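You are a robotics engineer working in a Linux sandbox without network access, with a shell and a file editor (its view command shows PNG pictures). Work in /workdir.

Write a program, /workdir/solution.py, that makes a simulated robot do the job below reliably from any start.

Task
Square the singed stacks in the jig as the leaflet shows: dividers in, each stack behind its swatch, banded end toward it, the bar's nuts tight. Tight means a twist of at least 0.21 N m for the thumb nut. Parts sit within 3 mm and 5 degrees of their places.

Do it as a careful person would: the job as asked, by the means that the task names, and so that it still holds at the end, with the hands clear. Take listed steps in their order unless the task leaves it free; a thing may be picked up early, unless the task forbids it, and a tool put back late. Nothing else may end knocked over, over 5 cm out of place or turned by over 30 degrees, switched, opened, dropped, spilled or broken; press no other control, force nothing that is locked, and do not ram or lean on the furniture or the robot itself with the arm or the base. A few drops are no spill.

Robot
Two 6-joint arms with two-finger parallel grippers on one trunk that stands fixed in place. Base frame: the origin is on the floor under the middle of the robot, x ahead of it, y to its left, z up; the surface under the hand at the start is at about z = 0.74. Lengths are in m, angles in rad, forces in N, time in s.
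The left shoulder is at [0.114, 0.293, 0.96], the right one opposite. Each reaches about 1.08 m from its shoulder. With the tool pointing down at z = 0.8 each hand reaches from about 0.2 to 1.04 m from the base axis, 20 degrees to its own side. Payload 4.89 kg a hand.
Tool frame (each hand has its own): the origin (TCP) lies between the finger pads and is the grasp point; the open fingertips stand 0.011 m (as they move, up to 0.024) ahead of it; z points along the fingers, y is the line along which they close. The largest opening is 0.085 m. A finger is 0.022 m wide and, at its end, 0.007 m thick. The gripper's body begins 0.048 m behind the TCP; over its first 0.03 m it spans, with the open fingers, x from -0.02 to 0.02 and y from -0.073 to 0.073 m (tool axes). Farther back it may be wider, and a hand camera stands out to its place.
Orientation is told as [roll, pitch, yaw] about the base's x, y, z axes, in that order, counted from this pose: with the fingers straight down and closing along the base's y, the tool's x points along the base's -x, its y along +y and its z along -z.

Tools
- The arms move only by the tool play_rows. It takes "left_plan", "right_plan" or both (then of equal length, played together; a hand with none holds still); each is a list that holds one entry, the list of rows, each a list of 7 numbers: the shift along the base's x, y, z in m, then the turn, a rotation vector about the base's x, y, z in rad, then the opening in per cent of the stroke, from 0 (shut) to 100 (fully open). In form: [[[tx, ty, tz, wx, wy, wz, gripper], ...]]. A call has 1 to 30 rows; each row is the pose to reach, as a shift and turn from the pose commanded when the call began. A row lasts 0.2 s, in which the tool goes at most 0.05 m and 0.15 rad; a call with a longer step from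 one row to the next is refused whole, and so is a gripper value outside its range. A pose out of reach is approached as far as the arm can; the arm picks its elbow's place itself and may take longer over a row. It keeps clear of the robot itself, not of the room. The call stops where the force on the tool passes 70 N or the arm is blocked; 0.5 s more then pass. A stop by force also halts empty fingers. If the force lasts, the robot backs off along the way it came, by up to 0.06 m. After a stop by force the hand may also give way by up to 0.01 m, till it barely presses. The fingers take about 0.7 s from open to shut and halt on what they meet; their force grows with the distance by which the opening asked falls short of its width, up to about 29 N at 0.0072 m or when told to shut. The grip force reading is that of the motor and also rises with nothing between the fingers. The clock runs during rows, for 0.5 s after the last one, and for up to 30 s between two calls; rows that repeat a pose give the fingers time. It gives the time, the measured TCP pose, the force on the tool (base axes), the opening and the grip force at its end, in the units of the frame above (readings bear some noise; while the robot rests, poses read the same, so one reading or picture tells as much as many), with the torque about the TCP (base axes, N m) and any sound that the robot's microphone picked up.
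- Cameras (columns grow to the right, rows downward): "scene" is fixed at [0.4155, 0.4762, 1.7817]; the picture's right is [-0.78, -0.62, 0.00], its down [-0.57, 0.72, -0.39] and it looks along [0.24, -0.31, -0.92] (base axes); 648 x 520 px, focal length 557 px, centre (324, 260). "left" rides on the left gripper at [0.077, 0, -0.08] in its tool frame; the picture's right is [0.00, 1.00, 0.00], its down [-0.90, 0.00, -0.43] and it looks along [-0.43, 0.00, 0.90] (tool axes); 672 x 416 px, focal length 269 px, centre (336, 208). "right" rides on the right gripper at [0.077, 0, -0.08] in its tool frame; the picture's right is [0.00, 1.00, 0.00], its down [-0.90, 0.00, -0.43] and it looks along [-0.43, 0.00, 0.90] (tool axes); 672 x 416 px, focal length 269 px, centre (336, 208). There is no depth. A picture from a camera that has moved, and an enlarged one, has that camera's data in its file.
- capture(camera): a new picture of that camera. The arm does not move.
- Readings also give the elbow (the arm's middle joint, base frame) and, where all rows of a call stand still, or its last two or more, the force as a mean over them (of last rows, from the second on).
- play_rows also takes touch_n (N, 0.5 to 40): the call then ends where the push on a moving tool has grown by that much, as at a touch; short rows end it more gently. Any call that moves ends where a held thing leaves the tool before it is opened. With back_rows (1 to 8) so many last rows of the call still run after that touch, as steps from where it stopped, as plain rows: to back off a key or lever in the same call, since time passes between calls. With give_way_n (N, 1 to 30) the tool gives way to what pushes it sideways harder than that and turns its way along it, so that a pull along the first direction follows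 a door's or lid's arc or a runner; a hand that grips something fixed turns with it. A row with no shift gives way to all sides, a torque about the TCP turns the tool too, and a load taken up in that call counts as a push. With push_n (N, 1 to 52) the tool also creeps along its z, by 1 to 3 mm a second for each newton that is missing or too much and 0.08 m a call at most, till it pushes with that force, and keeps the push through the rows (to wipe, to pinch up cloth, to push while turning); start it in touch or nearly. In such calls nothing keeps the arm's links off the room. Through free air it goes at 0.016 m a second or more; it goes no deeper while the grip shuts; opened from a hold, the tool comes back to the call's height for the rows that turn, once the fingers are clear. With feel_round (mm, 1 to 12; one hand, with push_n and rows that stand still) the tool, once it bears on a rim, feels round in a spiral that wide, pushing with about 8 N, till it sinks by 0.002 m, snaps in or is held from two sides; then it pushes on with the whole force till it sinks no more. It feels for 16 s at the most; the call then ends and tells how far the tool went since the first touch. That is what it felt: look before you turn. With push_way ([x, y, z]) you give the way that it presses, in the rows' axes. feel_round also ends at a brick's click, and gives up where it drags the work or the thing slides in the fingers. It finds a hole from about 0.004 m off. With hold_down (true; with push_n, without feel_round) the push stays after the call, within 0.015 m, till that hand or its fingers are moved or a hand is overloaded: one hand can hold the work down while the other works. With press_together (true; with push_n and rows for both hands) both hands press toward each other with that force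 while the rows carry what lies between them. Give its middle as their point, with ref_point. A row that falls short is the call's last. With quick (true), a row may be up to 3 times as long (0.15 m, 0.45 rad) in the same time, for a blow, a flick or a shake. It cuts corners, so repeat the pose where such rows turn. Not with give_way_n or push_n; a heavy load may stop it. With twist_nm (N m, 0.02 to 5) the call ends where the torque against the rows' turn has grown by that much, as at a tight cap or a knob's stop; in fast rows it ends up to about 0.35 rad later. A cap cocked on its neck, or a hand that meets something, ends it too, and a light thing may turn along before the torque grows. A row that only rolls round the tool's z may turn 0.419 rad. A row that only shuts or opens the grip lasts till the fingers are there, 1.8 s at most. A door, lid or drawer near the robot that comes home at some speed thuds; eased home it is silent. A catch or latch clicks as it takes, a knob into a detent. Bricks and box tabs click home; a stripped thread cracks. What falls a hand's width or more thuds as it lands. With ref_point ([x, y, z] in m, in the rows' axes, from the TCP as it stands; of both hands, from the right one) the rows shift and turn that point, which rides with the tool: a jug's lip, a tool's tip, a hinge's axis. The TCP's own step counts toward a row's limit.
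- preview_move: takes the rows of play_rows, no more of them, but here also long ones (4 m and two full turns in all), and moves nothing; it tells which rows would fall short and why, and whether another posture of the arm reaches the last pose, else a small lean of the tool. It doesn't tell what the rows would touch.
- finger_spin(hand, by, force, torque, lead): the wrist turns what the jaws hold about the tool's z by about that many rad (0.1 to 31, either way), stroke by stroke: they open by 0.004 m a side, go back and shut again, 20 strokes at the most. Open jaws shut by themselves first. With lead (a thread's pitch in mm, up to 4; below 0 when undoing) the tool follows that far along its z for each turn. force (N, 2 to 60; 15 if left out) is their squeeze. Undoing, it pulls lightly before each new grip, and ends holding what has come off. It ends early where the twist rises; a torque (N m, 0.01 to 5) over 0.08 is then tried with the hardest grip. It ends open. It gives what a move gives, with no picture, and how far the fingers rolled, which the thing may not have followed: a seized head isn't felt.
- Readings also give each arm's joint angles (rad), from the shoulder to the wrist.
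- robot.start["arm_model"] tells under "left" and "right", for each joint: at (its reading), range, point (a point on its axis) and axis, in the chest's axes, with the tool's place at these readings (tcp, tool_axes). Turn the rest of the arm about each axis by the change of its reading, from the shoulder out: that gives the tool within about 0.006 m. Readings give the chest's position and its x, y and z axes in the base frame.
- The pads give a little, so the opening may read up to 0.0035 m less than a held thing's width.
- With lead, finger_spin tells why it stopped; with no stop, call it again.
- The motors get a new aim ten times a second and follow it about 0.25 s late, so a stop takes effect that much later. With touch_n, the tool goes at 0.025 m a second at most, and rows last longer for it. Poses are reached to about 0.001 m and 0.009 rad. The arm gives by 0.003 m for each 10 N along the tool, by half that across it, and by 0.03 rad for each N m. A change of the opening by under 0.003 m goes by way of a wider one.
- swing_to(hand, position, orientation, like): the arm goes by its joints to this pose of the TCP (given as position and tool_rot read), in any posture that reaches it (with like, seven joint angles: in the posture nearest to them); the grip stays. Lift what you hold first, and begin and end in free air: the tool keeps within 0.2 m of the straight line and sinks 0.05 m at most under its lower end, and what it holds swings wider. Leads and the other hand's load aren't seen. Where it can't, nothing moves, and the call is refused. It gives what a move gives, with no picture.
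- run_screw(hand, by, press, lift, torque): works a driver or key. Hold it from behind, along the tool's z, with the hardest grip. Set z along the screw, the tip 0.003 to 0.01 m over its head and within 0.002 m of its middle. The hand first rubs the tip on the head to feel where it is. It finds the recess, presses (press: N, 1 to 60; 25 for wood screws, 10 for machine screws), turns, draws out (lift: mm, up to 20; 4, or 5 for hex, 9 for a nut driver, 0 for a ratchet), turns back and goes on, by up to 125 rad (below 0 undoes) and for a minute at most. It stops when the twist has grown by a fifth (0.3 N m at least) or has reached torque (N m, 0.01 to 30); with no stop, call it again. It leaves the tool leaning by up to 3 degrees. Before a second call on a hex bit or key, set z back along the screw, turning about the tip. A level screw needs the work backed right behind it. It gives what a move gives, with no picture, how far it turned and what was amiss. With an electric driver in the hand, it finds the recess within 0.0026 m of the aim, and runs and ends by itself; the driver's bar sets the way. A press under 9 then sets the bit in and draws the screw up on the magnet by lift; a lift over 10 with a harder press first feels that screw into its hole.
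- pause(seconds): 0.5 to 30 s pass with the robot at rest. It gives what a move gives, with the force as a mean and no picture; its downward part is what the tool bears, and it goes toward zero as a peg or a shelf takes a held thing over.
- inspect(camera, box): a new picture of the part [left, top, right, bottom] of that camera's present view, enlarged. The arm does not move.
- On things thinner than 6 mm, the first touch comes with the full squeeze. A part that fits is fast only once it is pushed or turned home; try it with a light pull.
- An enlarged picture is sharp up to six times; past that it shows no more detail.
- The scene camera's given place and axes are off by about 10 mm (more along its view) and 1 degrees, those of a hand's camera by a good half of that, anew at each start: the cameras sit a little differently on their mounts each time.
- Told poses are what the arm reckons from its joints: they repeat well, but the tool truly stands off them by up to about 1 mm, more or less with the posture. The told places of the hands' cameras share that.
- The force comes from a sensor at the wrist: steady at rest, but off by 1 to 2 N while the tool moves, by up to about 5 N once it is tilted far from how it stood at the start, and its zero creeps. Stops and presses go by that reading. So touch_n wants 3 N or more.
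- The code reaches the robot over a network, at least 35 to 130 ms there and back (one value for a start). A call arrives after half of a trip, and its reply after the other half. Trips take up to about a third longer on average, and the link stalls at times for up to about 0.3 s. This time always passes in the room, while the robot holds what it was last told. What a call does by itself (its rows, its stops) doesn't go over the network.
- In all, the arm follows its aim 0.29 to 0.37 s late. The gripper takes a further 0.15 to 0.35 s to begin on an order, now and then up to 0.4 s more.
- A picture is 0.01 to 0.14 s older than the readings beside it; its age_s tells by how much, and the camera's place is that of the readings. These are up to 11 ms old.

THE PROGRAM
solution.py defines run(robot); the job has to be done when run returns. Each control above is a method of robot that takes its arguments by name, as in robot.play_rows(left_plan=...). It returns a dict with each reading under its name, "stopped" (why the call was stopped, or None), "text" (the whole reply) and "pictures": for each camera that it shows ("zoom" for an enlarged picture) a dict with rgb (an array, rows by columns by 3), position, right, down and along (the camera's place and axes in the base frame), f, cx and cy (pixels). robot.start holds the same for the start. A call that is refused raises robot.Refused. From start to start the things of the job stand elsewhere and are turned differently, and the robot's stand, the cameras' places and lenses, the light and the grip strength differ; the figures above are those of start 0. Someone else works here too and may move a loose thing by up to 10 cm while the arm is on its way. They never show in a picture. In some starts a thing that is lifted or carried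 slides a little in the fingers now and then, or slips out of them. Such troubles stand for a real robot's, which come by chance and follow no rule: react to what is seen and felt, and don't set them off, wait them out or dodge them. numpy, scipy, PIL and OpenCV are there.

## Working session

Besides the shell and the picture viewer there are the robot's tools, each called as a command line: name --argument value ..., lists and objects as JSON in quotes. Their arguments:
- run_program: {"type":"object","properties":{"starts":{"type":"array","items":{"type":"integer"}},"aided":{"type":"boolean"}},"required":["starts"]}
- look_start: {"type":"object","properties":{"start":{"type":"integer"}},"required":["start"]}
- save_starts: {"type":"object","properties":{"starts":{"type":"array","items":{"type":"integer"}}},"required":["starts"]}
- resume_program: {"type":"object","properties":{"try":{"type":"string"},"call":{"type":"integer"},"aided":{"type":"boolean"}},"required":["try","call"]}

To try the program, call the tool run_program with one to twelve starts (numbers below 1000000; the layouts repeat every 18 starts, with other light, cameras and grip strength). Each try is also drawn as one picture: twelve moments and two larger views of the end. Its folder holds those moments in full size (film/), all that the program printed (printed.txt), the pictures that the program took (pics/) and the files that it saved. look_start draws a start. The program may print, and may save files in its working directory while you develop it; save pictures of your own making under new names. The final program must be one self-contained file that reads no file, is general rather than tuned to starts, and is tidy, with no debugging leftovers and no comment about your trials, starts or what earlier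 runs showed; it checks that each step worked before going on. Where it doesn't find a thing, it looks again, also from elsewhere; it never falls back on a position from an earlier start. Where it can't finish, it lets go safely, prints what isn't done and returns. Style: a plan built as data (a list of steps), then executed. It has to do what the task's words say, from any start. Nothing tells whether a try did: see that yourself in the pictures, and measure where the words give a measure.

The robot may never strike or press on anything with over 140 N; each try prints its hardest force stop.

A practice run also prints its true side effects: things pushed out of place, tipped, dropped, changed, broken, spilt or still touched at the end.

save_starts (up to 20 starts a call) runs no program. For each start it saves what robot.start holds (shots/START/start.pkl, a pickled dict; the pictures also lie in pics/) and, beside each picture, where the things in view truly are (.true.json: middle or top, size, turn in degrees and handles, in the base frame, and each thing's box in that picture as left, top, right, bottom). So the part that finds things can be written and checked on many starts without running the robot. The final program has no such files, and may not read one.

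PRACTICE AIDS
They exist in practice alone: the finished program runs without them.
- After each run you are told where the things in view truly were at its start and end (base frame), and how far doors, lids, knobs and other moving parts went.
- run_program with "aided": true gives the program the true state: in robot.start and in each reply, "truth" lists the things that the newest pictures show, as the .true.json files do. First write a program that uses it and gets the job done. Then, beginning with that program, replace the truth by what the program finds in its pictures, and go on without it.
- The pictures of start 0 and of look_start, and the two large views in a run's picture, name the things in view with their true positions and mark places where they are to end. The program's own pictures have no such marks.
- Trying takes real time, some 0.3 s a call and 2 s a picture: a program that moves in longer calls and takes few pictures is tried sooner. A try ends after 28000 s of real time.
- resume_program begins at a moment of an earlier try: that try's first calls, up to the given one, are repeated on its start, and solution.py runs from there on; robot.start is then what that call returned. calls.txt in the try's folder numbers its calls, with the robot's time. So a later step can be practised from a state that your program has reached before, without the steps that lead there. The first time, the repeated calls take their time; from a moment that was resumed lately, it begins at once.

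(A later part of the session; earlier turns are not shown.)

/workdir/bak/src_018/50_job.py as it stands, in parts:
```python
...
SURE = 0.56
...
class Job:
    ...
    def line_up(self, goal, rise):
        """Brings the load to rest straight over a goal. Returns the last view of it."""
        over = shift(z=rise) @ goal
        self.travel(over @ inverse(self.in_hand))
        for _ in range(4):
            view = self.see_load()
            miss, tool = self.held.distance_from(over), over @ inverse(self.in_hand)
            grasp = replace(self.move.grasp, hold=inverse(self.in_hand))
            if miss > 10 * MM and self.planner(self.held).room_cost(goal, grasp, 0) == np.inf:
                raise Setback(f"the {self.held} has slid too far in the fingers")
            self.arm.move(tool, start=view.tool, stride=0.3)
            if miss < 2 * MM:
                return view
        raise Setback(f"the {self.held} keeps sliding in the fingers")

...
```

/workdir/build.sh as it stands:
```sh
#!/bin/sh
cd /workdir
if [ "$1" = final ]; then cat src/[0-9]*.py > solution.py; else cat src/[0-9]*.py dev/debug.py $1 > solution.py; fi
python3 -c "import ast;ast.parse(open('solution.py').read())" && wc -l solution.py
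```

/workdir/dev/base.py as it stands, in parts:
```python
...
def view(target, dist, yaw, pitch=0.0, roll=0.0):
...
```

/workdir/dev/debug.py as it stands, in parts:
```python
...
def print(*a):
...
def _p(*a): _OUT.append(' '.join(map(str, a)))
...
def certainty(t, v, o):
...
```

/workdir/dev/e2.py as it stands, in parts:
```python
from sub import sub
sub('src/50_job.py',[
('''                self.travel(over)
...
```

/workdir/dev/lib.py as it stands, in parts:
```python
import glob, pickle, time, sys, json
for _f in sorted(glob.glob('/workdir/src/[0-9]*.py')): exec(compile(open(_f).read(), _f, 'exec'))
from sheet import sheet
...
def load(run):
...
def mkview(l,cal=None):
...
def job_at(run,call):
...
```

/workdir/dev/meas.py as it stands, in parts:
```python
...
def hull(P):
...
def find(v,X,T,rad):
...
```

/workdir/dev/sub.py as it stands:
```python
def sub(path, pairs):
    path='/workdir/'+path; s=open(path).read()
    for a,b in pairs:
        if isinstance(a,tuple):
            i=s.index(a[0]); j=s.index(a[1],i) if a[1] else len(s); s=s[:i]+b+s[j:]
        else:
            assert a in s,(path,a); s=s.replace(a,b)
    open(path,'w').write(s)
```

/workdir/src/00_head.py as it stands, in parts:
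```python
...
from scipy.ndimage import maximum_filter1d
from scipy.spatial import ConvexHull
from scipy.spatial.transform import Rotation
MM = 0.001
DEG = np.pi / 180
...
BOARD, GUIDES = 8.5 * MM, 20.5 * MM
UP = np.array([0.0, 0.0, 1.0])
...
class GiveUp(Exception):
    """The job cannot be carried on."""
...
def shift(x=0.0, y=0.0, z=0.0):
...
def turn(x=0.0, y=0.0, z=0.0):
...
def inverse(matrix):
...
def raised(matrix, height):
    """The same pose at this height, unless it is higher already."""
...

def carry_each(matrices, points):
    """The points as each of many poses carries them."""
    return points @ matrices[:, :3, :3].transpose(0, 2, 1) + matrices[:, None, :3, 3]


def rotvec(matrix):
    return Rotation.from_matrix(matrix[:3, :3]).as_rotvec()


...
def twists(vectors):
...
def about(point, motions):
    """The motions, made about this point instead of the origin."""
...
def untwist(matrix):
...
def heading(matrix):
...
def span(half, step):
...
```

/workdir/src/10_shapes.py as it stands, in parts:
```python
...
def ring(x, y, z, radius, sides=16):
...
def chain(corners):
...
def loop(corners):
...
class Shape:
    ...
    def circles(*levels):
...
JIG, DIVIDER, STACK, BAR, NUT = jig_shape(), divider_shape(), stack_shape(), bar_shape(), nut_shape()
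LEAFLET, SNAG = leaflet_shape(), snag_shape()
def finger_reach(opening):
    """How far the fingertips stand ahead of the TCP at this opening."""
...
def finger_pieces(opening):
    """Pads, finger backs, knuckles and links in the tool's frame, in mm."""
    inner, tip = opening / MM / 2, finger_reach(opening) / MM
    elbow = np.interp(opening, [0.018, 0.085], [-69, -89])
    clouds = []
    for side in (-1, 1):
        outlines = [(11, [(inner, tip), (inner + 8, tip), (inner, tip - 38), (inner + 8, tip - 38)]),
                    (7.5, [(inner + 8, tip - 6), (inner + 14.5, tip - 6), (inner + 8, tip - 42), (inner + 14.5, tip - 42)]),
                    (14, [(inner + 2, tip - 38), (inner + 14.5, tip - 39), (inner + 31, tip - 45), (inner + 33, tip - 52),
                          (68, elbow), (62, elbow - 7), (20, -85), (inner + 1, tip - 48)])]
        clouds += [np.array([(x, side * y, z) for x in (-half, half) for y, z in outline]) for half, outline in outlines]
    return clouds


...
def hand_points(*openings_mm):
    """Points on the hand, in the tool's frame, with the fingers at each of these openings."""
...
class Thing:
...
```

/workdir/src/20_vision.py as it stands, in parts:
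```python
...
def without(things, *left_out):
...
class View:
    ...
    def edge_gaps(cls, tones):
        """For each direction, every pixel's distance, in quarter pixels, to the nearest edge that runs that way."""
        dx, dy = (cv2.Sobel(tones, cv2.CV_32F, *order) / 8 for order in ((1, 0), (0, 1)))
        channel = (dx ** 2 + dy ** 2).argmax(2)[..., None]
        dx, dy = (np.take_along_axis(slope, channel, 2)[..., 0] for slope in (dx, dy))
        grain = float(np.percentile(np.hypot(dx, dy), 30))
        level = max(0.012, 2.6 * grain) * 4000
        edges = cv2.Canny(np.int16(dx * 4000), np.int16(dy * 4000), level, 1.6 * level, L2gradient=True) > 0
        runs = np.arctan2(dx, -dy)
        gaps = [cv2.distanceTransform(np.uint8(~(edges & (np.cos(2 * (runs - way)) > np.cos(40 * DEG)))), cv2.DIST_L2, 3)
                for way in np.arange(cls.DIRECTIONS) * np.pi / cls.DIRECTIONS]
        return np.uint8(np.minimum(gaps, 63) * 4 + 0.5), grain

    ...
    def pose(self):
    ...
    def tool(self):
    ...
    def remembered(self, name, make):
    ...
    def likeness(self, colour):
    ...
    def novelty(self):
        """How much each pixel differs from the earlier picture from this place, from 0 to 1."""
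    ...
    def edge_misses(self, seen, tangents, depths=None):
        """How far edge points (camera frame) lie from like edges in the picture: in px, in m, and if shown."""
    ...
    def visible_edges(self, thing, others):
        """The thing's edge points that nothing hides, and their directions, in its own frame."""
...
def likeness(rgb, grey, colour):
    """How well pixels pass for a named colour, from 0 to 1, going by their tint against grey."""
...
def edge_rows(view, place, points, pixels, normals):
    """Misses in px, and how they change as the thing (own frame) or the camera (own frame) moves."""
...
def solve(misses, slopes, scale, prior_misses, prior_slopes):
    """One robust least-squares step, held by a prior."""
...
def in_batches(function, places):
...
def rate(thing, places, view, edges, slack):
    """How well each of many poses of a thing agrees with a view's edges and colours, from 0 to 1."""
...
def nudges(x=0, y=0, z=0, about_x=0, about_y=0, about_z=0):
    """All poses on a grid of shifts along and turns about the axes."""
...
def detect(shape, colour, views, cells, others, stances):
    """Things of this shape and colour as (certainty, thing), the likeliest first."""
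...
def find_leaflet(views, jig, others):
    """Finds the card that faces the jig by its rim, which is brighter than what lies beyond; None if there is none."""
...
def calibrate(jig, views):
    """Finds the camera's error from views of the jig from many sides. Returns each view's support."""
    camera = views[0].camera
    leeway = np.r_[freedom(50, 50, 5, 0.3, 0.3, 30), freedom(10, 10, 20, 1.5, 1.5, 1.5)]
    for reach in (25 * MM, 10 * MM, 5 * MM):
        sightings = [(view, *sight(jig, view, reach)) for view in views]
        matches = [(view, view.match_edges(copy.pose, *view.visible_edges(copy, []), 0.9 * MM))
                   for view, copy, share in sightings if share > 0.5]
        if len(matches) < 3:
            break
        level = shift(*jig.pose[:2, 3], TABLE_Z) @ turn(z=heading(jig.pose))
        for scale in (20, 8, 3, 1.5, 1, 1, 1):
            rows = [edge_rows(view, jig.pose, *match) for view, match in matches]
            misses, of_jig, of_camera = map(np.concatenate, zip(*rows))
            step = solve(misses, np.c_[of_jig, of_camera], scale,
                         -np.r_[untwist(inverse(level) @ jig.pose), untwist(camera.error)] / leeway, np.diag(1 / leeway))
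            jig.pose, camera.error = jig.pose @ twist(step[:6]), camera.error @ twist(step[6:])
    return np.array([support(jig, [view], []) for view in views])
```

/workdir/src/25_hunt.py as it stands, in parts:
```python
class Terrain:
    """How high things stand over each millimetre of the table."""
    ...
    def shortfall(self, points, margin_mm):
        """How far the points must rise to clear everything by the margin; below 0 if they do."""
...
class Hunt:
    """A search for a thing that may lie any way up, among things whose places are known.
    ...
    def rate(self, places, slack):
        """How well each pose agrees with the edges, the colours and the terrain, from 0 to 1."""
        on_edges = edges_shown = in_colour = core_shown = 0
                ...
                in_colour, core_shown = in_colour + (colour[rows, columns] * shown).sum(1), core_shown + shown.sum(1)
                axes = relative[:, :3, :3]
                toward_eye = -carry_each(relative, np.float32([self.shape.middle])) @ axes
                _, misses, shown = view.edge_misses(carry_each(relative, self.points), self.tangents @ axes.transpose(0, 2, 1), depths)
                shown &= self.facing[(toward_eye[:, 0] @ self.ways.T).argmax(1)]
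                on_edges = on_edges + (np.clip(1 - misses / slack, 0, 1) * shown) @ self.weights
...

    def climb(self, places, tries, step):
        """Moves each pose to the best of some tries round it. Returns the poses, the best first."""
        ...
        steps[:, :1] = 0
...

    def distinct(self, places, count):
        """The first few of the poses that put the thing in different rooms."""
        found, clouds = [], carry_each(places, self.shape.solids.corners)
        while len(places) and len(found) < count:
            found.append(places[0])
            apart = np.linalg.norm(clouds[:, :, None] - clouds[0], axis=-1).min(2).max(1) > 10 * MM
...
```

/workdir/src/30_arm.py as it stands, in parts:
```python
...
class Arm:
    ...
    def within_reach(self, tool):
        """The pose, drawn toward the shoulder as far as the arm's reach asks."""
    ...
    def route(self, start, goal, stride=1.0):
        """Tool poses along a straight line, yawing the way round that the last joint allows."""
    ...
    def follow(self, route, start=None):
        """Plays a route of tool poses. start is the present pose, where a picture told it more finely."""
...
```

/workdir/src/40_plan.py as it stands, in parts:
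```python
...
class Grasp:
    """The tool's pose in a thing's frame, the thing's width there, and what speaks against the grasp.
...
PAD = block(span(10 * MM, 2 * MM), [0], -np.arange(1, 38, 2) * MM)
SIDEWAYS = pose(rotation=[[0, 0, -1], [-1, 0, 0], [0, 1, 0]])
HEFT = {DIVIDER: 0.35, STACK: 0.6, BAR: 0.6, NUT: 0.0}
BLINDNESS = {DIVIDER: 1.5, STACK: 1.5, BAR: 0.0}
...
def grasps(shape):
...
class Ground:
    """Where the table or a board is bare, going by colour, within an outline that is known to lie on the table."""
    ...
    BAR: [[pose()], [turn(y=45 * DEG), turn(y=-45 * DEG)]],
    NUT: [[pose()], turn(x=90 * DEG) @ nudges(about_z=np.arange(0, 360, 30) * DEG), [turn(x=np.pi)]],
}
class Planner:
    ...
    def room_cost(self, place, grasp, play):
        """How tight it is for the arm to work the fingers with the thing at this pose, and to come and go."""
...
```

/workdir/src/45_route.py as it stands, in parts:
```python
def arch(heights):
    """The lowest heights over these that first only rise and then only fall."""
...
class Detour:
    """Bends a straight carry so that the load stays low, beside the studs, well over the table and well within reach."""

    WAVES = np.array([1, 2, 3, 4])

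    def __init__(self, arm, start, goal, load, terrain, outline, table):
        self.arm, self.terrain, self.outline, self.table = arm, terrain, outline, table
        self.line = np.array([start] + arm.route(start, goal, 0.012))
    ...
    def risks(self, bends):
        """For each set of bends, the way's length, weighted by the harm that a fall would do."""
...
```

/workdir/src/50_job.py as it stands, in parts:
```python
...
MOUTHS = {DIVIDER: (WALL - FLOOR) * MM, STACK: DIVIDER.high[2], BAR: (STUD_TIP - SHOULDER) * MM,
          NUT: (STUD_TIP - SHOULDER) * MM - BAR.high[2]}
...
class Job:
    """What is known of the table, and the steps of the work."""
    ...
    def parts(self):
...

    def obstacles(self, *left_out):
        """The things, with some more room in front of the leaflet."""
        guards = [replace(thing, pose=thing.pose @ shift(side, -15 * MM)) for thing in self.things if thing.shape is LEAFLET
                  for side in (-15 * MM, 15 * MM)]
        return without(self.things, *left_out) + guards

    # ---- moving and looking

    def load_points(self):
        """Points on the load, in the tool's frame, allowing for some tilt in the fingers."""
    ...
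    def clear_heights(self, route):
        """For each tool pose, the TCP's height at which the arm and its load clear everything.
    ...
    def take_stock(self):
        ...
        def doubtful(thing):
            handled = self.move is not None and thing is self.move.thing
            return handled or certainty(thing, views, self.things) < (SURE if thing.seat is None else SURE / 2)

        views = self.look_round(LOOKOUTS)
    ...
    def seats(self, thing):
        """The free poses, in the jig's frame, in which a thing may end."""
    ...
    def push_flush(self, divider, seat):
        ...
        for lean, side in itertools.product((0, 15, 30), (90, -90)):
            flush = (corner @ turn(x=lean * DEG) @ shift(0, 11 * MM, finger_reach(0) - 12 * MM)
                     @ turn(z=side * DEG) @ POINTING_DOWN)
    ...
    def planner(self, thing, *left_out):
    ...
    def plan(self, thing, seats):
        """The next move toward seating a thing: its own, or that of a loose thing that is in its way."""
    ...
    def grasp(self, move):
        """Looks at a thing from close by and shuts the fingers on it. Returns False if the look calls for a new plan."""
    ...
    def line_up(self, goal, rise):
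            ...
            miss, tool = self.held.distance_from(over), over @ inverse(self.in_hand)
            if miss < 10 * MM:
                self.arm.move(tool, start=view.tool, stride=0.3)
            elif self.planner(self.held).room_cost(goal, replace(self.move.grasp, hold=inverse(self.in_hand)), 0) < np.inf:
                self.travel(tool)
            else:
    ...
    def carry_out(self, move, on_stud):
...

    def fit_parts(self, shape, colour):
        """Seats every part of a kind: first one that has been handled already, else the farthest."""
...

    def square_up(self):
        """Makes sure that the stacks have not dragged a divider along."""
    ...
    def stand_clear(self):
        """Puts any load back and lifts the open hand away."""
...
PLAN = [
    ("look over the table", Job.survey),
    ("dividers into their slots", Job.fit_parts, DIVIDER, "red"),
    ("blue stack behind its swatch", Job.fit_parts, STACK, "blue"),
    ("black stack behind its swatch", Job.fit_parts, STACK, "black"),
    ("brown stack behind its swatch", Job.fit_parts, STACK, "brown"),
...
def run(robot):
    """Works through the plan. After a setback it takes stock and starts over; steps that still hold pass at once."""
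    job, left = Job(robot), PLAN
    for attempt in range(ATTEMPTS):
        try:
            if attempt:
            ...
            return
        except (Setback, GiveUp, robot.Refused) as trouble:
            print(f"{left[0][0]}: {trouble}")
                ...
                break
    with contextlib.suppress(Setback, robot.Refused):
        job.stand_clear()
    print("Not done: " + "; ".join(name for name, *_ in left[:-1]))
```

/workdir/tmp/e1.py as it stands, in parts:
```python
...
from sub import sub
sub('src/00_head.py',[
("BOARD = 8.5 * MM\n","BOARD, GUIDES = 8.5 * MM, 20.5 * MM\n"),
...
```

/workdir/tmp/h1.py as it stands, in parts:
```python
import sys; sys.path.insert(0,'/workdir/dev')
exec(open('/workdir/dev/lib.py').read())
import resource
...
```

```bash
cd /workdir; cat > dev/e3.py <<'E'
from sub import sub
sub('src/50_job.py',[
(('    def obstacles(self','    # ---- moving and looking'),'''    def obstacles(self, *left_out):
        """The things, the seated ones right in their seats, with some more room in front of the leaflet."""
        things = [thing if thing.seat is None else replace(thing, pose=self.jig.pose @ thing.seat)
                  for thing in without(self.things, *left_out)]
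        return things + [replace(thing, pose=thing.pose @ shift(side, -15 * MM))
                         for thing in things if thing.shape is LEAFLET for side in (-15 * MM, 15 * MM)]

'''),
('shift(0, 11 * MM, finger_reach(0) - 12 * MM)','shift(0, 12 * MM, finger_reach(0) - 12 * MM)'),
(('    def fit_parts(self','    def square_up'),'''    def studs_under(self, thing):
        """The seats on whose stud a nut sits already."""
        offsets = [(seat, (inverse(self.jig.pose @ seat) @ thing.pose)[:3, 3]) for seat in self.seats(thing)]
        return [seat for seat, (x, y, z) in offsets
                if thing.shape is NUT and np.hypot(x, y) < 4 * MM and -4 * MM < z < MOUTHS[NUT] - 3 * MM]

    def fit_parts(self, shape, colour):
        """Seats every part of a kind: first one that has been handled already, else the farthest."""
        for _ in range(20):
            waiting = [thing for thing in self.parts
                       if (thing.shape, thing.colour) == (shape, colour) and thing.seat is None]
            if not waiting:
                return
            thing = max(waiting, key=lambda part: (self.handled(part), np.linalg.norm(part.middle - self.arm.base)))
            studs = self.studs_under(thing)
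            move = self.plan(thing, studs or self.seats(thing))
            self.carry_out(move, bool(studs) and move.final)
        raise GiveUp(f"the {colour} {shape.name} does not get to its place")

'''),
('''            handled = self.move is not None and thing is self.move.thing
            return handled or certainty(thing, views, self.things) < (SURE if thing.seat is None else SURE / 2)
''','''            least = SURE if thing.seat is None else SURE / 2
            return self.handled(thing) or certainty(thing, views, self.things) < least
'''),
('''    def obstacles(self''','''    def handled(self, thing):
        """Whether this is the thing that the hand went for last."""
        return self.move is not None and thing is self.move.thing

    def obstacles(self'''),
('''    job, left = Job(robot), PLAN
''','''    job, left = Job(robot), PLAN
    troubles = Setback, GiveUp, robot.Refused, ValueError, QhullError, cv2.error
'''),
('except (Setback, GiveUp, robot.Refused) as trouble','except troubles as trouble'),
('''    with contextlib.suppress(Setback, robot.Refused):
        job.stand_clear()''','''    with contextlib.suppress(*troubles):
        job.stand_clear()'''),
])
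sub('src/00_head.py',[('import ConvexHull','import ConvexHull, QhullError')])
E
cd dev; python3 e3.py; cd ..; python3 -c "import scipy;print(scipy.__version__); from scipy.spatial import QhullError"; cat src/[0-9]*.py | awk 'length>120' | wc -l; for f in src/*.py; do awk -v f=$f 'length>120{print f":"NR": "$0}' $f; done
```

```text
1.16.1
51
src/10_shapes.py:83:     """Solid pieces, coloured spots, and edges: on top, at the sides, underneath, and those that show only from aside."""
src/10_shapes.py:85:     def __init__(self, name, clouds, spots, top_edges, side_edges, under_edges=(), faint_edges=(), step=3.0, period=360):
src/10_shapes.py:168:         return ([((x, -131, z), (x, 131, z)) for x in (-13.95, 13.95)] + [((-9, y, z), (9, y, z)) for y in (-136.85, 136.85)]
src/10_shapes.py:181:                  circles((16.5, 14), (16.5, 4.3)), [], circles((HUB, 14), (0, 4.3)), circles((0, 8.5)), step=2.0, period=1)
src/10_shapes.py:217:                     (7.5, [(inner + 8, tip - 6), (inner + 14.5, tip - 6), (inner + 8, tip - 42), (inner + 14.5, tip - 42)]),
src/10_shapes.py:218:                     (14, [(inner + 2, tip - 38), (inner + 14.5, tip - 39), (inner + 31, tip - 45), (inner + 33, tip - 52),
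src/10_shapes.py:220:         clouds += [np.array([(x, side * y, z) for x in (-half, half) for y, z in outline]) for half, outline in outlines]
src/20_vision.py:46:         gaps = [cv2.distanceTransform(np.uint8(~(edges & (np.cos(2 * (runs - way)) > np.cos(40 * DEG)))), cv2.DIST_L2, 3)
src/20_vision.py:89:         return self.remembered(colour, lambda: likeness(cv2.blur(np.float32(self.rgb), (3, 3)), self.camera.grey, colour))
src/20_vision.py:152:         return pixels, normals, np.linalg.norm((profiles[:, 2:] - profiles[:, :-2]) / profiles.mean(1, keepdims=True), axis=2)
src/20_vision.py:164:         offsets = steps[2:-2][best[1]] + 0.25 * (before - after)[best] / np.minimum((before - 2 * peak + after)[best], -1e-9)
src/20_vision.py:249:                 misses, slopes, _ = map(np.concatenate, zip(*(edge_rows(view, thing.pose, *match) for view, match in matches)))
src/20_vision.py:325:         _, misses, shown = view.edge_misses(carry_each(relative, points), tangents @ relative[:, :3, :3].transpose(0, 2, 1))
src/20_vision.py:327:         on_edges = (np.clip(1 - misses / slack, 0, 1) * shown) @ weights / np.maximum(shown @ weights, 0.7 * weights.sum())
src/20_vision.py:433:             thing = Thing(shape, colour, shift(*place[:3, 3]) @ turn(z=half_turn * np.pi) @ pose(rotation=place[:3, :3]))
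src/20_vision.py:457:         places = (best[:, None] @ nudges(*[span(step / 2, step / 4)] * 2, about_z=span(2 * step, step))).reshape(-1, 4, 4)
src/20_vision.py:487:                          -np.r_[untwist(inverse(level) @ jig.pose), untwist(camera.error)] / leeway, np.diag(1 / leeway))
src/25_hunt.py:45:     ROUNDS = [(2400, 8, 10), (1200, 12, 8), (600, 20, 6), (200, 40, 5), (200, 40, 4), (200, 40, 3), (80, 60, 2), (40, 80, 1.3)]
src/25_hunt.py:63:             colour = view.likeness(thing.colour) * (0.3 + 0.7 * view.novelty()) * np.where(explained & (depths < 9), 0.5, 1)
src/25_hunt.py:68:         voxels = np.vstack([np.c_[cells, np.full(len(cells), self.table + height)] for height in np.arange(0.01, 0.2, 0.02)])
src/25_hunt.py:79:         ups = self.random.choice(np.vstack([UP, -hull.equations[:, :3]]), count, p=np.r_[0.2, 0.8 * areas / areas.sum()])
src/25_hunt.py:85:         places[:, 2, 3] += in_batches(lambda batch: self.terrain.shortfall(carry_each(batch, self.skin), -3), places) + 6 * MM
src/25_hunt.py:98:                 _, misses, shown = view.edge_misses(carry_each(relative, self.points), self.tangents @ axes.transpose(0, 2, 1), depths)
src/25_hunt.py:103:         unrest = np.maximum(self.terrain.shortfall(points, -5), 0) + np.maximum(-self.terrain.shortfall(points, 10) - 12 * MM, 0)
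src/25_hunt.py:104:         return (on_edges / (edges_shown + 0.4 * self.weights.sum()) * (0.1 + in_colour / (core_shown + 0.3 * len(self.core)))
src/25_hunt.py:110:         steps = self.random.normal(size=(len(places), tries, 6)) * step / np.r_[1, 1, 1, np.sqrt(half @ half - half ** 2)]
src/25_hunt.py:114:         scores = in_batches(lambda batch: self.rate(batch, 2 * MM + 1.2 * step), tried.reshape(-1, 4, 4)).reshape(-1, tries)
src/25_hunt.py:134:                 places = np.concatenate([places, np.repeat((self.distinct(places, 6)[:, None] @ half_turns).reshape(-1, 4, 4), 5, 0)])
src/30_arm.py:7:     return [shift(*part * way) @ about(start[:3, 3], turn(*part * swing)) @ start for part in np.arange(1, count + 1) / count]
src/40_plan.py:33:     return Grasp(tips @ shift(z=-finger_reach(width)), width, (mass - contact) / breadth, 3.5 * (1 - len(touching) / len(PAD)))
src/40_plan.py:94:                 yield Grasp(tips @ shift(z=-finger_reach(29 * MM)), 29 * MM, np.zeros(3), 3 * (1 - held), np.inf if lean else 0)
src/40_plan.py:132:         places = (twists(np.c_[spots, 0 * spots])[:, None] @ nudges(about_z=np.arange(0, 360, 30) * DEG)).reshape(-1, 4, 4)
src/40_plan.py:171:         """For each grasp, how awkward the hand's lean and the load's pull on the pads are with the thing at this pose."""
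src/40_plan.py:235:         """The first move on a way from a start to one of the seats, with at most so many stops; None if there is none."""
src/45_route.py:13:     """Bends a straight carry so that the load stays low, beside the studs, well over the table and well within reach."""
src/45_route.py:28:         """For each set of bends (waves by x, y and yaw): the tool's poses at these stops, and their yaws off the line."""
src/45_route.py:55:         for spread, tries, keep in ((1, 1500, 30), (0.4, 30, 15), (0.25, 40, 8), (0.15, 50, 4), (0.1, 80, 2), (0.05, 100, 1)):
src/45_route.py:60:             winners = np.arange(tries) if len(kept) == 1 else risks.reshape(tries, -1).argmin(0) * len(kept) + np.arange(len(kept))
src/45_route.py:65:         """Tool poses about a centimetre apart along the best way found, or along the line if the arm cannot follow that."""
src/45_route.py:69:             steps = [np.hypot(np.linalg.norm(b[:2, 3] - a[:2, 3]) / 0.009, np.linalg.norm(rotvec(b @ inverse(a))) / 0.055)
src/50_job.py:83:         heights = arch(np.maximum(maximum_filter1d(self.clear_heights(route), 2 * pace + 1), [tool[2, 3] for tool in route]))
src/50_job.py:87:         self.arm.follow(self.arm.route(start, across[0], pace / 4) + across + self.arm.route(across[-1], goal, pace / 4))
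src/50_job.py:113:         return [self.look_at(thing.middle, bearing + side, pitch, zoom=1.5) for side, pitch in ((-1.6, 0), (0, 0.2), (1.6, 0))]
src/50_job.py:240:             finds += [find for find in detect(JIG, jig.colour, views, self.cells(jig.middle, 0.16), [], [shift(z=self.table)])
src/50_job.py:294:         starts = thing.pose @ nudges(y=span((25 if sliding else 5) * MM, 5 * MM), z=[0, 5 * MM][:1 + (thing.seat is None)])
src/50_job.py:304:         """Makes sure that a thing sits in its seat: in doubt it looks from three sides, and it pushes a divider flush."""
src/50_job.py:320:         """Pushes a divider that juts out of the jig back in, with the side of the shut fingers. Tells whether it could."""
src/50_job.py:376:         """Looks at a thing from close by and shuts the fingers on it. Returns False if the look calls for a new plan."""
src/50_job.py:436:                     starts = starts[np.argsort(-rate(thing, starts, view, view.visible_edges(thing, self.things), 4 * MM))[:12]]
src/50_job.py:452:             elif self.planner(self.held).room_cost(goal, replace(self.move.grasp, hold=inverse(self.in_hand)), 0) < np.inf:
src/50_job.py:472:         self.arm.move(self.arm.within_reach(raised(here, max(*self.clear_heights([here]), here[2, 3] + 0.03))), stride=0.4)
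```

```bash
cd /workdir; cp -r src bak/src_024; cat > dev/e4.py <<'E'
from sub import sub
sub('src/10_shapes.py',[
('"""Solid pieces, coloured spots, and edges: on top, at the sides, underneath, and those that show only from aside."""','"""Solid pieces, coloured spots, and edges: on top, at the sides, underneath, and faint ones seen from aside."""'),
('faint_edges=(), step=3.0, period=360):','faint_edges=(),\n                 step=3.0, period=360):'),
('''        return ([((x, -131, z), (x, 131, z)) for x in (-13.95, 13.95)] + [((-9, y, z), (9, y, z)) for y in (-136.85, 136.85)]
                + loop(ring(0, -123, z, 5.1, 12)) + loop(ring(0, 123, z, 5.1, 12)))
''','''        sides = [((x, -131, z), (x, 131, z)) for x in (-13.95, 13.95)]
        ends = [((-9, y, z), (9, y, z)) for y in (-136.85, 136.85)]
        return sides + ends + loop(ring(0, -123, z, 5.1, 12)) + loop(ring(0, 123, z, 5.1, 12))
'''),
('circles((0, 8.5)), step=2.0, period=1)','circles((0, 8.5)),\n                 step=2.0, period=1)'),
(('    clouds = []\n    for side in (-1, 1):\n        outlines','\n\nPALM'),'''    pad = [(inner, tip), (inner + 8, tip), (inner, tip - 38), (inner + 8, tip - 38)]
    back = [(inner + 8, tip - 6), (inner + 14.5, tip - 6), (inner + 8, tip - 42), (inner + 14.5, tip - 42)]
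    link = [(inner + 2, tip - 38), (inner + 14.5, tip - 39), (inner + 31, tip - 45), (inner + 33, tip - 52),
            (68, elbow), (62, elbow - 7), (20, -85), (inner + 1, tip - 48)]
    return [np.array([(x, side * y, z) for x in (-half, half) for y, z in outline])
            for side in (-1, 1) for half, outline in ((11, pad), (7.5, back), (14, link))]
'''),
('"""Pads, finger backs, knuckles and links in the tool\'s frame, in mm."""','"""Pads, finger backs and links in the tool\'s frame, in mm."""'),
])
sub('src/20_vision.py',[
(('        gaps = [cv2.distanceTransform','        return np.uint8(np.minimum(gaps'),'''        ways = np.arange(cls.DIRECTIONS) * np.pi / cls.DIRECTIONS
        alike = [edges & (np.cos(2 * (runs - way)) > np.cos(40 * DEG)) for way in ways]
        gaps = [cv2.distanceTransform(np.uint8(~chosen), cv2.DIST_L2, 3) for chosen in alike]
'''),
('''        return self.remembered(colour, lambda: likeness(cv2.blur(np.float32(self.rgb), (3, 3)), self.camera.grey, colour))
''','''        def make():
            return likeness(cv2.blur(np.float32(self.rgb), (3, 3)), self.camera.grey, colour)

        return self.remembered(colour, make)
'''),
('''        return pixels, normals, np.linalg.norm((profiles[:, 2:] - profiles[:, :-2]) / profiles.mean(1, keepdims=True), axis=2)
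''','''        changes = (profiles[:, 2:] - profiles[:, :-2]) / profiles.mean(1, keepdims=True)
        return pixels, normals, np.linalg.norm(changes, axis=2)
'''),
('''        offsets = steps[2:-2][best[1]] + 0.25 * (before - after)[best] / np.minimum((before - 2 * peak + after)[best], -1e-9)
''','''        curvature = np.minimum((before - 2 * peak + after)[best], -1e-9)
        offsets = steps[2:-2][best[1]] + 0.25 * (before - after)[best] / curvature
'''),
('''                misses, slopes, _ = map(np.concatenate, zip(*(edge_rows(view, thing.pose, *match) for view, match in matches)))
''','''                rows = [edge_rows(view, thing.pose, *match) for view, match in matches]
                misses, slopes, _ = map(np.concatenate, zip(*rows))
'''),
('''        _, misses, shown = view.edge_misses(carry_each(relative, points), tangents @ relative[:, :3, :3].transpose(0, 2, 1))
''','''        _, misses, shown = view.edge_misses(carry_each(relative, points), turn_each(relative, tangents))
'''),
('''        on_edges = (np.clip(1 - misses / slack, 0, 1) * shown) @ weights / np.maximum(shown @ weights, 0.7 * weights.sum())
''','''        hits = (np.clip(1 - misses / slack, 0, 1) * shown) @ weights
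        on_edges = hits / np.maximum(shown @ weights, 0.7 * weights.sum())
'''),
('shift(*place[:3, 3]) @ turn(z=half_turn * np.pi) @ pose(rotation=place[:3, :3]))','about(place[:3, 3], turn(z=half_turn * np.pi)) @ place)'),
('''        places = (best[:, None] @ nudges(*[span(step / 2, step / 4)] * 2, about_z=span(2 * step, step))).reshape(-1, 4, 4)
''','''        near = span(step / 2, step / 4)
        places = (best[:, None] @ nudges(near, near, about_z=span(2 * step, step))).reshape(-1, 4, 4)
'''),
('''            step = solve(misses, np.c_[of_jig, of_camera], scale,
                         -np.r_[untwist(inverse(level) @ jig.pose), untwist(camera.error)] / leeway, np.diag(1 / leeway))
''','''            strayed = np.r_[untwist(inverse(level) @ jig.pose), untwist(camera.error)]
            step = solve(misses, np.c_[of_jig, of_camera], scale, -strayed / leeway, np.diag(1 / leeway))
'''),
])
sub('src/00_head.py',[
(('def carry_each','def rotvec'),'''def turn_each(matrices, directions):
    """The directions as each of many poses turns them."""
    return directions @ matrices[:, :3, :3].transpose(0, 2, 1)


def carry_each(matrices, points):
    """The points as each of many poses carries them."""
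    return turn_each(matrices, points) + matrices[:, None, :3, 3]


''')])
sub('src/25_hunt.py',[
('(200, 40, 4), (200, 40, 3), (80','(200, 40, 4), (200, 40, 3),\n              (80'),
('''            colour = view.likeness(thing.colour) * (0.3 + 0.7 * view.novelty()) * np.where(explained & (depths < 9), 0.5, 1)
            self.layers.append((view, depths, np.float32(colour)))
''','''            weight = (0.3 + 0.7 * view.novelty()) * np.where(explained & (depths < 9), 0.5, 1)
            self.layers.append((view, depths, np.float32(view.likeness(thing.colour) * weight)))
'''),
('''        voxels = np.vstack([np.c_[cells, np.full(len(cells), self.table + height)] for height in np.arange(0.01, 0.2, 0.02)])
''','''        levels = self.table + np.arange(0.01, 0.2, 0.02)
        voxels = np.vstack([np.c_[cells, np.full(len(cells), level)] for level in levels])
'''),
('''        ups = self.random.choice(np.vstack([UP, -hull.equations[:, :3]]), count, p=np.r_[0.2, 0.8 * areas / areas.sum()])
''','''        chances = np.r_[0.2, 0.8 * areas / areas.sum()]
        ups = self.random.choice(np.vstack([UP, -hull.equations[:, :3]]), count, p=chances)
'''),
('''        places[:, 2, 3] += in_batches(lambda batch: self.terrain.shortfall(carry_each(batch, self.skin), -3), places) + 6 * MM
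''','''        rises = in_batches(lambda batch: self.terrain.shortfall(carry_each(batch, self.skin), -3), places)
        places[:, 2, 3] += rises + 6 * MM
'''),
(('                axes = relative[:, :3, :3]','                shown &= self.facing'),'''                toward_eye = -carry_each(relative, np.float32([self.shape.middle])) @ relative[:, :3, :3]
                edges = carry_each(relative, self.points), turn_each(relative, self.tangents)
                _, misses, shown = view.edge_misses(*edges, depths)
'''),
(('        unrest = np.maximum','    def climb'),'''        sunk = np.maximum(self.terrain.shortfall(points, -5), 0)
        afloat = np.maximum(-self.terrain.shortfall(points, 10) - 12 * MM, 0)
        on_edges = on_edges / (edges_shown + 0.4 * self.weights.sum())
        in_colour = in_colour / (core_shown + 0.3 * len(self.core))
        return on_edges * (0.1 + in_colour) * np.exp(-(sunk + afloat) / (15 * MM))

'''),
('''        steps = self.random.normal(size=(len(places), tries, 6)) * step / np.r_[1, 1, 1, np.sqrt(half @ half - half ** 2)]
''','''        levers = np.r_[1, 1, 1, np.sqrt(half @ half - half ** 2)]
        steps = self.random.normal(size=(len(places), tries, 6)) * step / levers
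'''),
('''tried.reshape(-1, 4, 4)).reshape(-1, tries)
''','''tried.reshape(-1, 4, 4))
        scores = scores.reshape(-1, tries)
'''),
('''                places = np.concatenate([places, np.repeat((self.distinct(places, 6)[:, None] @ half_turns).reshape(-1, 4, 4), 5, 0)])
''','''                turned = (self.distinct(places, 6)[:, None] @ half_turns).reshape(-1, 4, 4)
                places = np.concatenate([places, np.repeat(turned, 5, 0)])
'''),
])
sub('src/30_arm.py',[('@ start for part in np.arange(1, count + 1) / count]','@ start\n            for part in np.arange(1, count + 1) / count]')])
sub('src/40_plan.py',[
('''    return Grasp(tips @ shift(z=-finger_reach(width)), width, (mass - contact) / breadth, 3.5 * (1 - len(touching) / len(PAD)))
''','''    bare = 1 - len(touching) / len(PAD)
    return Grasp(tips @ shift(z=-finger_reach(width)), width, (mass - contact) / breadth, 3.5 * bare)
'''),
('''                yield Grasp(tips @ shift(z=-finger_reach(29 * MM)), 29 * MM, np.zeros(3), 3 * (1 - held), np.inf if lean else 0)
''','''                hold = tips @ shift(z=-finger_reach(29 * MM))
                yield Grasp(hold, 29 * MM, np.zeros(3), 3 * (1 - held), np.inf if lean else 0)
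'''),
('''        places = (twists(np.c_[spots, 0 * spots])[:, None] @ nudges(about_z=np.arange(0, 360, 30) * DEG)).reshape(-1, 4, 4)
''','''        places = (twists(np.c_[spots, 0 * spots])[:, None] @ HEADINGS).reshape(-1, 4, 4)
'''),
('turn(x=90 * DEG) @ nudges(about_z=np.arange(0, 360, 30) * DEG)','turn(x=90 * DEG) @ HEADINGS'),
('HEFT = {','HEADINGS = nudges(about_z=np.arange(0, 360, 30) * DEG)\nHEFT = {'),
('"""For each grasp, how awkward the hand\'s lean and the load\'s pull on the pads are with the thing at this pose."""','"""For each grasp, how awkward the hand\'s lean and the load\'s pull on the pads are with the thing here."""'),
('"""The first move on a way from a start to one of the seats, with at most so many stops; None if there is none."""','"""The first move on a way to one of the seats with at most so many stops; None if there is none."""'),
])
sub('src/45_route.py',[
('"""Bends a straight carry so that the load stays low, beside the studs, well over the table and well within reach."""','"""Bends a straight carry so that the load stays low, beside the studs, over the table and well within reach."""'),
('"""For each set of bends (waves by x, y and yaw): the tool\'s poses at these stops, and their yaws off the line."""','"""For each set of bends (waves by x, y and yaw): the tool\'s poses at these stops, and their added yaws."""'),
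('    WAVES = np.array([1, 2, 3, 4])\n','    WAVES = np.array([1, 2, 3, 4])\n    # Spread of the random steps, tries for each set of bends, and sets kept.\n    ROUNDS = [(1, 1500, 30), (0.4, 30, 15), (0.25, 40, 8), (0.15, 50, 4), (0.1, 80, 2), (0.05, 100, 1)]\n'),
('in ((1, 1500, 30), (0.4, 30, 15), (0.25, 40, 8), (0.15, 50, 4), (0.1, 80, 2), (0.05, 100, 1)):','in self.ROUNDS:'),
('''            winners = np.arange(tries) if len(kept) == 1 else risks.reshape(tries, -1).argmin(0) * len(kept) + np.arange(len(kept))
''','''            best_of_each = risks.reshape(tries, -1).argmin(0) * len(kept) + np.arange(len(kept))
            winners = best_of_each if len(kept) > 1 else np.arange(tries)
'''),
('"""Tool poses about a centimetre apart along the best way found, or along the line if the arm cannot follow that."""','"""Tool poses about a centimetre apart along the best way found, or along the line if that is out of reach."""'),
('''            steps = [np.hypot(np.linalg.norm(b[:2, 3] - a[:2, 3]) / 0.009, np.linalg.norm(rotvec(b @ inverse(a))) / 0.055)
                     for a, b in chain(tools)]
''','''            lengths = np.linalg.norm(np.diff(tools[:, :2, 3], axis=0), axis=1)
            angles = np.linalg.norm([rotvec(after @ inverse(before)) for before, after in chain(tools)], axis=1)
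            steps = np.hypot(lengths / 0.009, angles / 0.055)
'''),
])
sub('src/50_job.py',[
('''        heights = arch(np.maximum(maximum_filter1d(self.clear_heights(route), 2 * pace + 1), [tool[2, 3] for tool in route]))
''','''        heights = maximum_filter1d(self.clear_heights(route), 2 * pace + 1)
        heights = arch(np.maximum(heights, [tool[2, 3] for tool in route]))
'''),
('''        self.arm.follow(self.arm.route(start, across[0], pace / 4) + across + self.arm.route(across[-1], goal, pace / 4))
''','''        up, down = self.arm.route(start, across[0], pace / 4), self.arm.route(across[-1], goal, pace / 4)
        self.arm.follow(up + across + down)
'''),
('zoom=1.5) for side, pitch in ((-1.6','zoom=1.5)\n                for side, pitch in ((-1.6'),
('''            finds += [find for find in detect(JIG, jig.colour, views, self.cells(jig.middle, 0.16), [], [shift(z=self.table)])
                      if abs(heading(inverse(before) @ find[1].pose)) < 1]
''','''            nearby = detect(JIG, jig.colour, views, self.cells(jig.middle, 0.16), [], [shift(z=self.table)])
            finds += [find for find in nearby if abs(heading(inverse(before) @ find[1].pose)) < 1]
'''),
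('''        starts = thing.pose @ nudges(y=span((25 if sliding else 5) * MM, 5 * MM), z=[0, 5 * MM][:1 + (thing.seat is None)])
''','''        rises = [0, 5 * MM] if thing.seat is None else [0]
        starts = thing.pose @ nudges(y=span((25 if sliding else 5) * MM, 5 * MM), z=rises)
'''),
('"""Makes sure that a thing sits in its seat: in doubt it looks from three sides, and it pushes a divider flush."""','"""Makes sure that a thing sits in its seat: in doubt it looks from three sides, and pushes a divider flush."""'),
('"""Pushes a divider that juts out of the jig back in, with the side of the shut fingers. Tells whether it could."""','"""Pushes a divider that juts out back in, with the side of the shut fingers. Tells whether it could."""'),
('"""Looks at a thing from close by and shuts the fingers on it. Returns False if the look calls for a new plan."""','"""Looks at a thing from close by and shuts the fingers on it. False if the look calls for a new plan."""'),
('''                    starts = starts[np.argsort(-rate(thing, starts, view, view.visible_edges(thing, self.things), 4 * MM))[:12]]
''','''                    scores = rate(thing, starts, view, view.visible_edges(thing, self.things), 4 * MM)
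                    starts = starts[np.argsort(-scores)[:12]]
'''),
('''            if miss < 10 * MM:
                self.arm.move(tool, start=view.tool, stride=0.3)
            elif self.planner(self.held).room_cost(goal, replace(self.move.grasp, hold=inverse(self.in_hand)), 0) < np.inf:
''','''            grasp = replace(self.move.grasp, hold=inverse(self.in_hand))
            if miss < 10 * MM:
                self.arm.move(tool, start=view.tool, stride=0.3)
            elif self.planner(self.held).room_cost(goal, grasp, 0) < np.inf:
'''),
('''        self.arm.move(self.arm.within_reach(raised(here, max(*self.clear_heights([here]), here[2, 3] + 0.03))), stride=0.4)
''','''        height = max(*self.clear_heights([here]), here[2, 3] + 0.03)
        self.arm.move(self.arm.within_reach(raised(here, height)), stride=0.4)
'''),
])
E
cd dev; python3 e4.py; cd ..; cat src/[0-9]*.py | awk 'length>120'; cat > dev/t29.py <<'E'
import sys
src=open('/workdir/dev/lib.py').read().replace("/workdir/src/",sys.argv[1]); exec(src)
np.set_printoptions(precision=4)
L=load('023_start44'); job=job_at('023_start44',24); V=[mkview(L[i],L[12]) for i in range(5)]; C=[mkview(L[i],L[12]) for i in range(5,11)]
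cells=job.cells(job.jig.middle,0.56)
print([(round(q,3),t.middle) for q,t in detect(STACK,'blue',V,cells,[job.jig],[shift(z=job.table+BOARD)])[:2]])
print(find_leaflet(V+C,job.jig,[job.jig]).pose[:3,3])
t=job.parts[3]; print([(round(q,3),f.middle) for q,f in Hunt(t,V,without(job.things,t),job.table).run(job.cells(t.middle,0.2),shift(0.05)@t.pose)[:2]])
m=job.plan(job.parts[0],job.seats(job.parts[0])); print(m.cost,m.grasp.hold[:3,3])
job.held=m.thing; job.in_hand=inverse(m.grasp.hold); job.move=m
r=Detour(job.arm,shift(z=0.035)@m.thing.pose@m.grasp.hold,shift(z=.05)@m.goal@m.grasp.hold,job.load_points(),Terrain(job.obstacles(job.held),job.table+GUIDES),job.outline,job.table).route(); print(len(r),r[len(r)//2][:3,3])
g=Ground(V,job.things,job.outline,job.table); p,c=g.places(STACK,pose()); print(len(p),c.sum(),hand_points(30).sum(0),len(grasps(NUT)),sum(x.cost for x in grasps(STACK)))
j=Thing(JIG,'wooden',shift(0.004)@job.jig.pose); print(calibrate(j,C+V),j.pose[:3,3])
E
cd dev; python3 t29.py /workdir/bak/src_024/ > ../tmp/o1 2>&1 & cd /workdir/dev; python3 t29.py /workdir/src/ > ../tmp/o2 2>&1; wait; cat ../tmp/o1; diff ../tmp/o1 ../tmp/o2 && echo same
```

```text
[(0.741, array([0.8899, 0.3647, 0.801 ])), (0.739, array([0.8899, 0.3647, 0.801 ]))]
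[1.0165 0.0661 0.7397]
[(0.741, array([0.8899, 0.3647, 0.801 ])), (0.067, array([0.94  , 0.3625, 0.8026]))]
2.124857465600192 [0.     0.026  0.0611]
77 [0.7372 0.0111 0.8454]
136 224.72688921074683 [  16.265    -0.8231 -339.7729] 6864 35740.082692397504
[0.7985 0.7928 0.8213 0.7868 0.7861 0.8224 0.7469 0.7895 0.7703 0.8014 0.7796] [0.76   0.1552 0.7404]
same
```

```bash
cd /workdir; nproc; cat > dev/c.py <<'E'
CHAOS=(('stack',),0.4,0)
_insert = Job.insert; _OFF = [5, -7, 11]
def _ins(job, goal):
    if job.held.shape is DIVIDER and _OFF:
        d = _OFF.pop(); _p(f'** CHAOS offset {d}'); goal = goal @ shift(y=d * MM)
    _insert(job, goal)
Job.insert = _ins
E
./build.sh dev/c.py; cat dev/brief.py
```

```text
2
2257 solution.py
import sys,re,glob
full='-a' in sys.argv
for d in [a for a in sys.argv[1:] if a[0]!='-']:
  for f in sorted(glob.glob(f'/workdir/runs/{d}*/log.txt')):
    print('#####',f.split('/')[-2]); L=open(f).read().split('\n'); rows=[]; out=''
    sq=lambda s:re.sub(r'\s+',' ',s).replace('[ ','[').replace(' ]',']').replace('. ',' ').replace('.]',']').strip()
    for i,l in enumerate(L):
        if l.startswith('== '): rows.append(out); out=l.split()[1][0]+l.split()[-1]+' '
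        elif 'MOVE' in l: out+=sq(l[l.index('MOVE')+5:])+' '
        elif 'HUNT' in l: out+='\n    H '+sq(re.sub(r'v\[(\d+).*?(\d+)\]',r'v\1-\2',l[l.index('HUNT')+5:]))[:125]
        elif 'doubt' in l or 'fit_freely' in l or 'fit_resting' in l: out+=' ?'+sq(l)[5:]
        elif 'load slid' in l: out+='|'+re.sub(r'.*sup=(\S+) .*',r'\1',L[i-1])+('B' if 'best_fit' in L[i-1] else '')+(sq(l[l.index('['):l.index(']')+1]) if max(abs(float(x)) for x in l[l.index('[')+1:l.index(']')].split())>2.5 else '')+' '
        elif 'misfit' in l: out+='=> '+sq(l[l.index('['):])+' '
        elif l.startswith('**') or l.startswith('rss'): out+=' '+l[:110]
    rows.append(out)
    print('\n'.join(r for r in rows if r and (full or '**' in r or r[0]=='r' or 'park' in r)))
```

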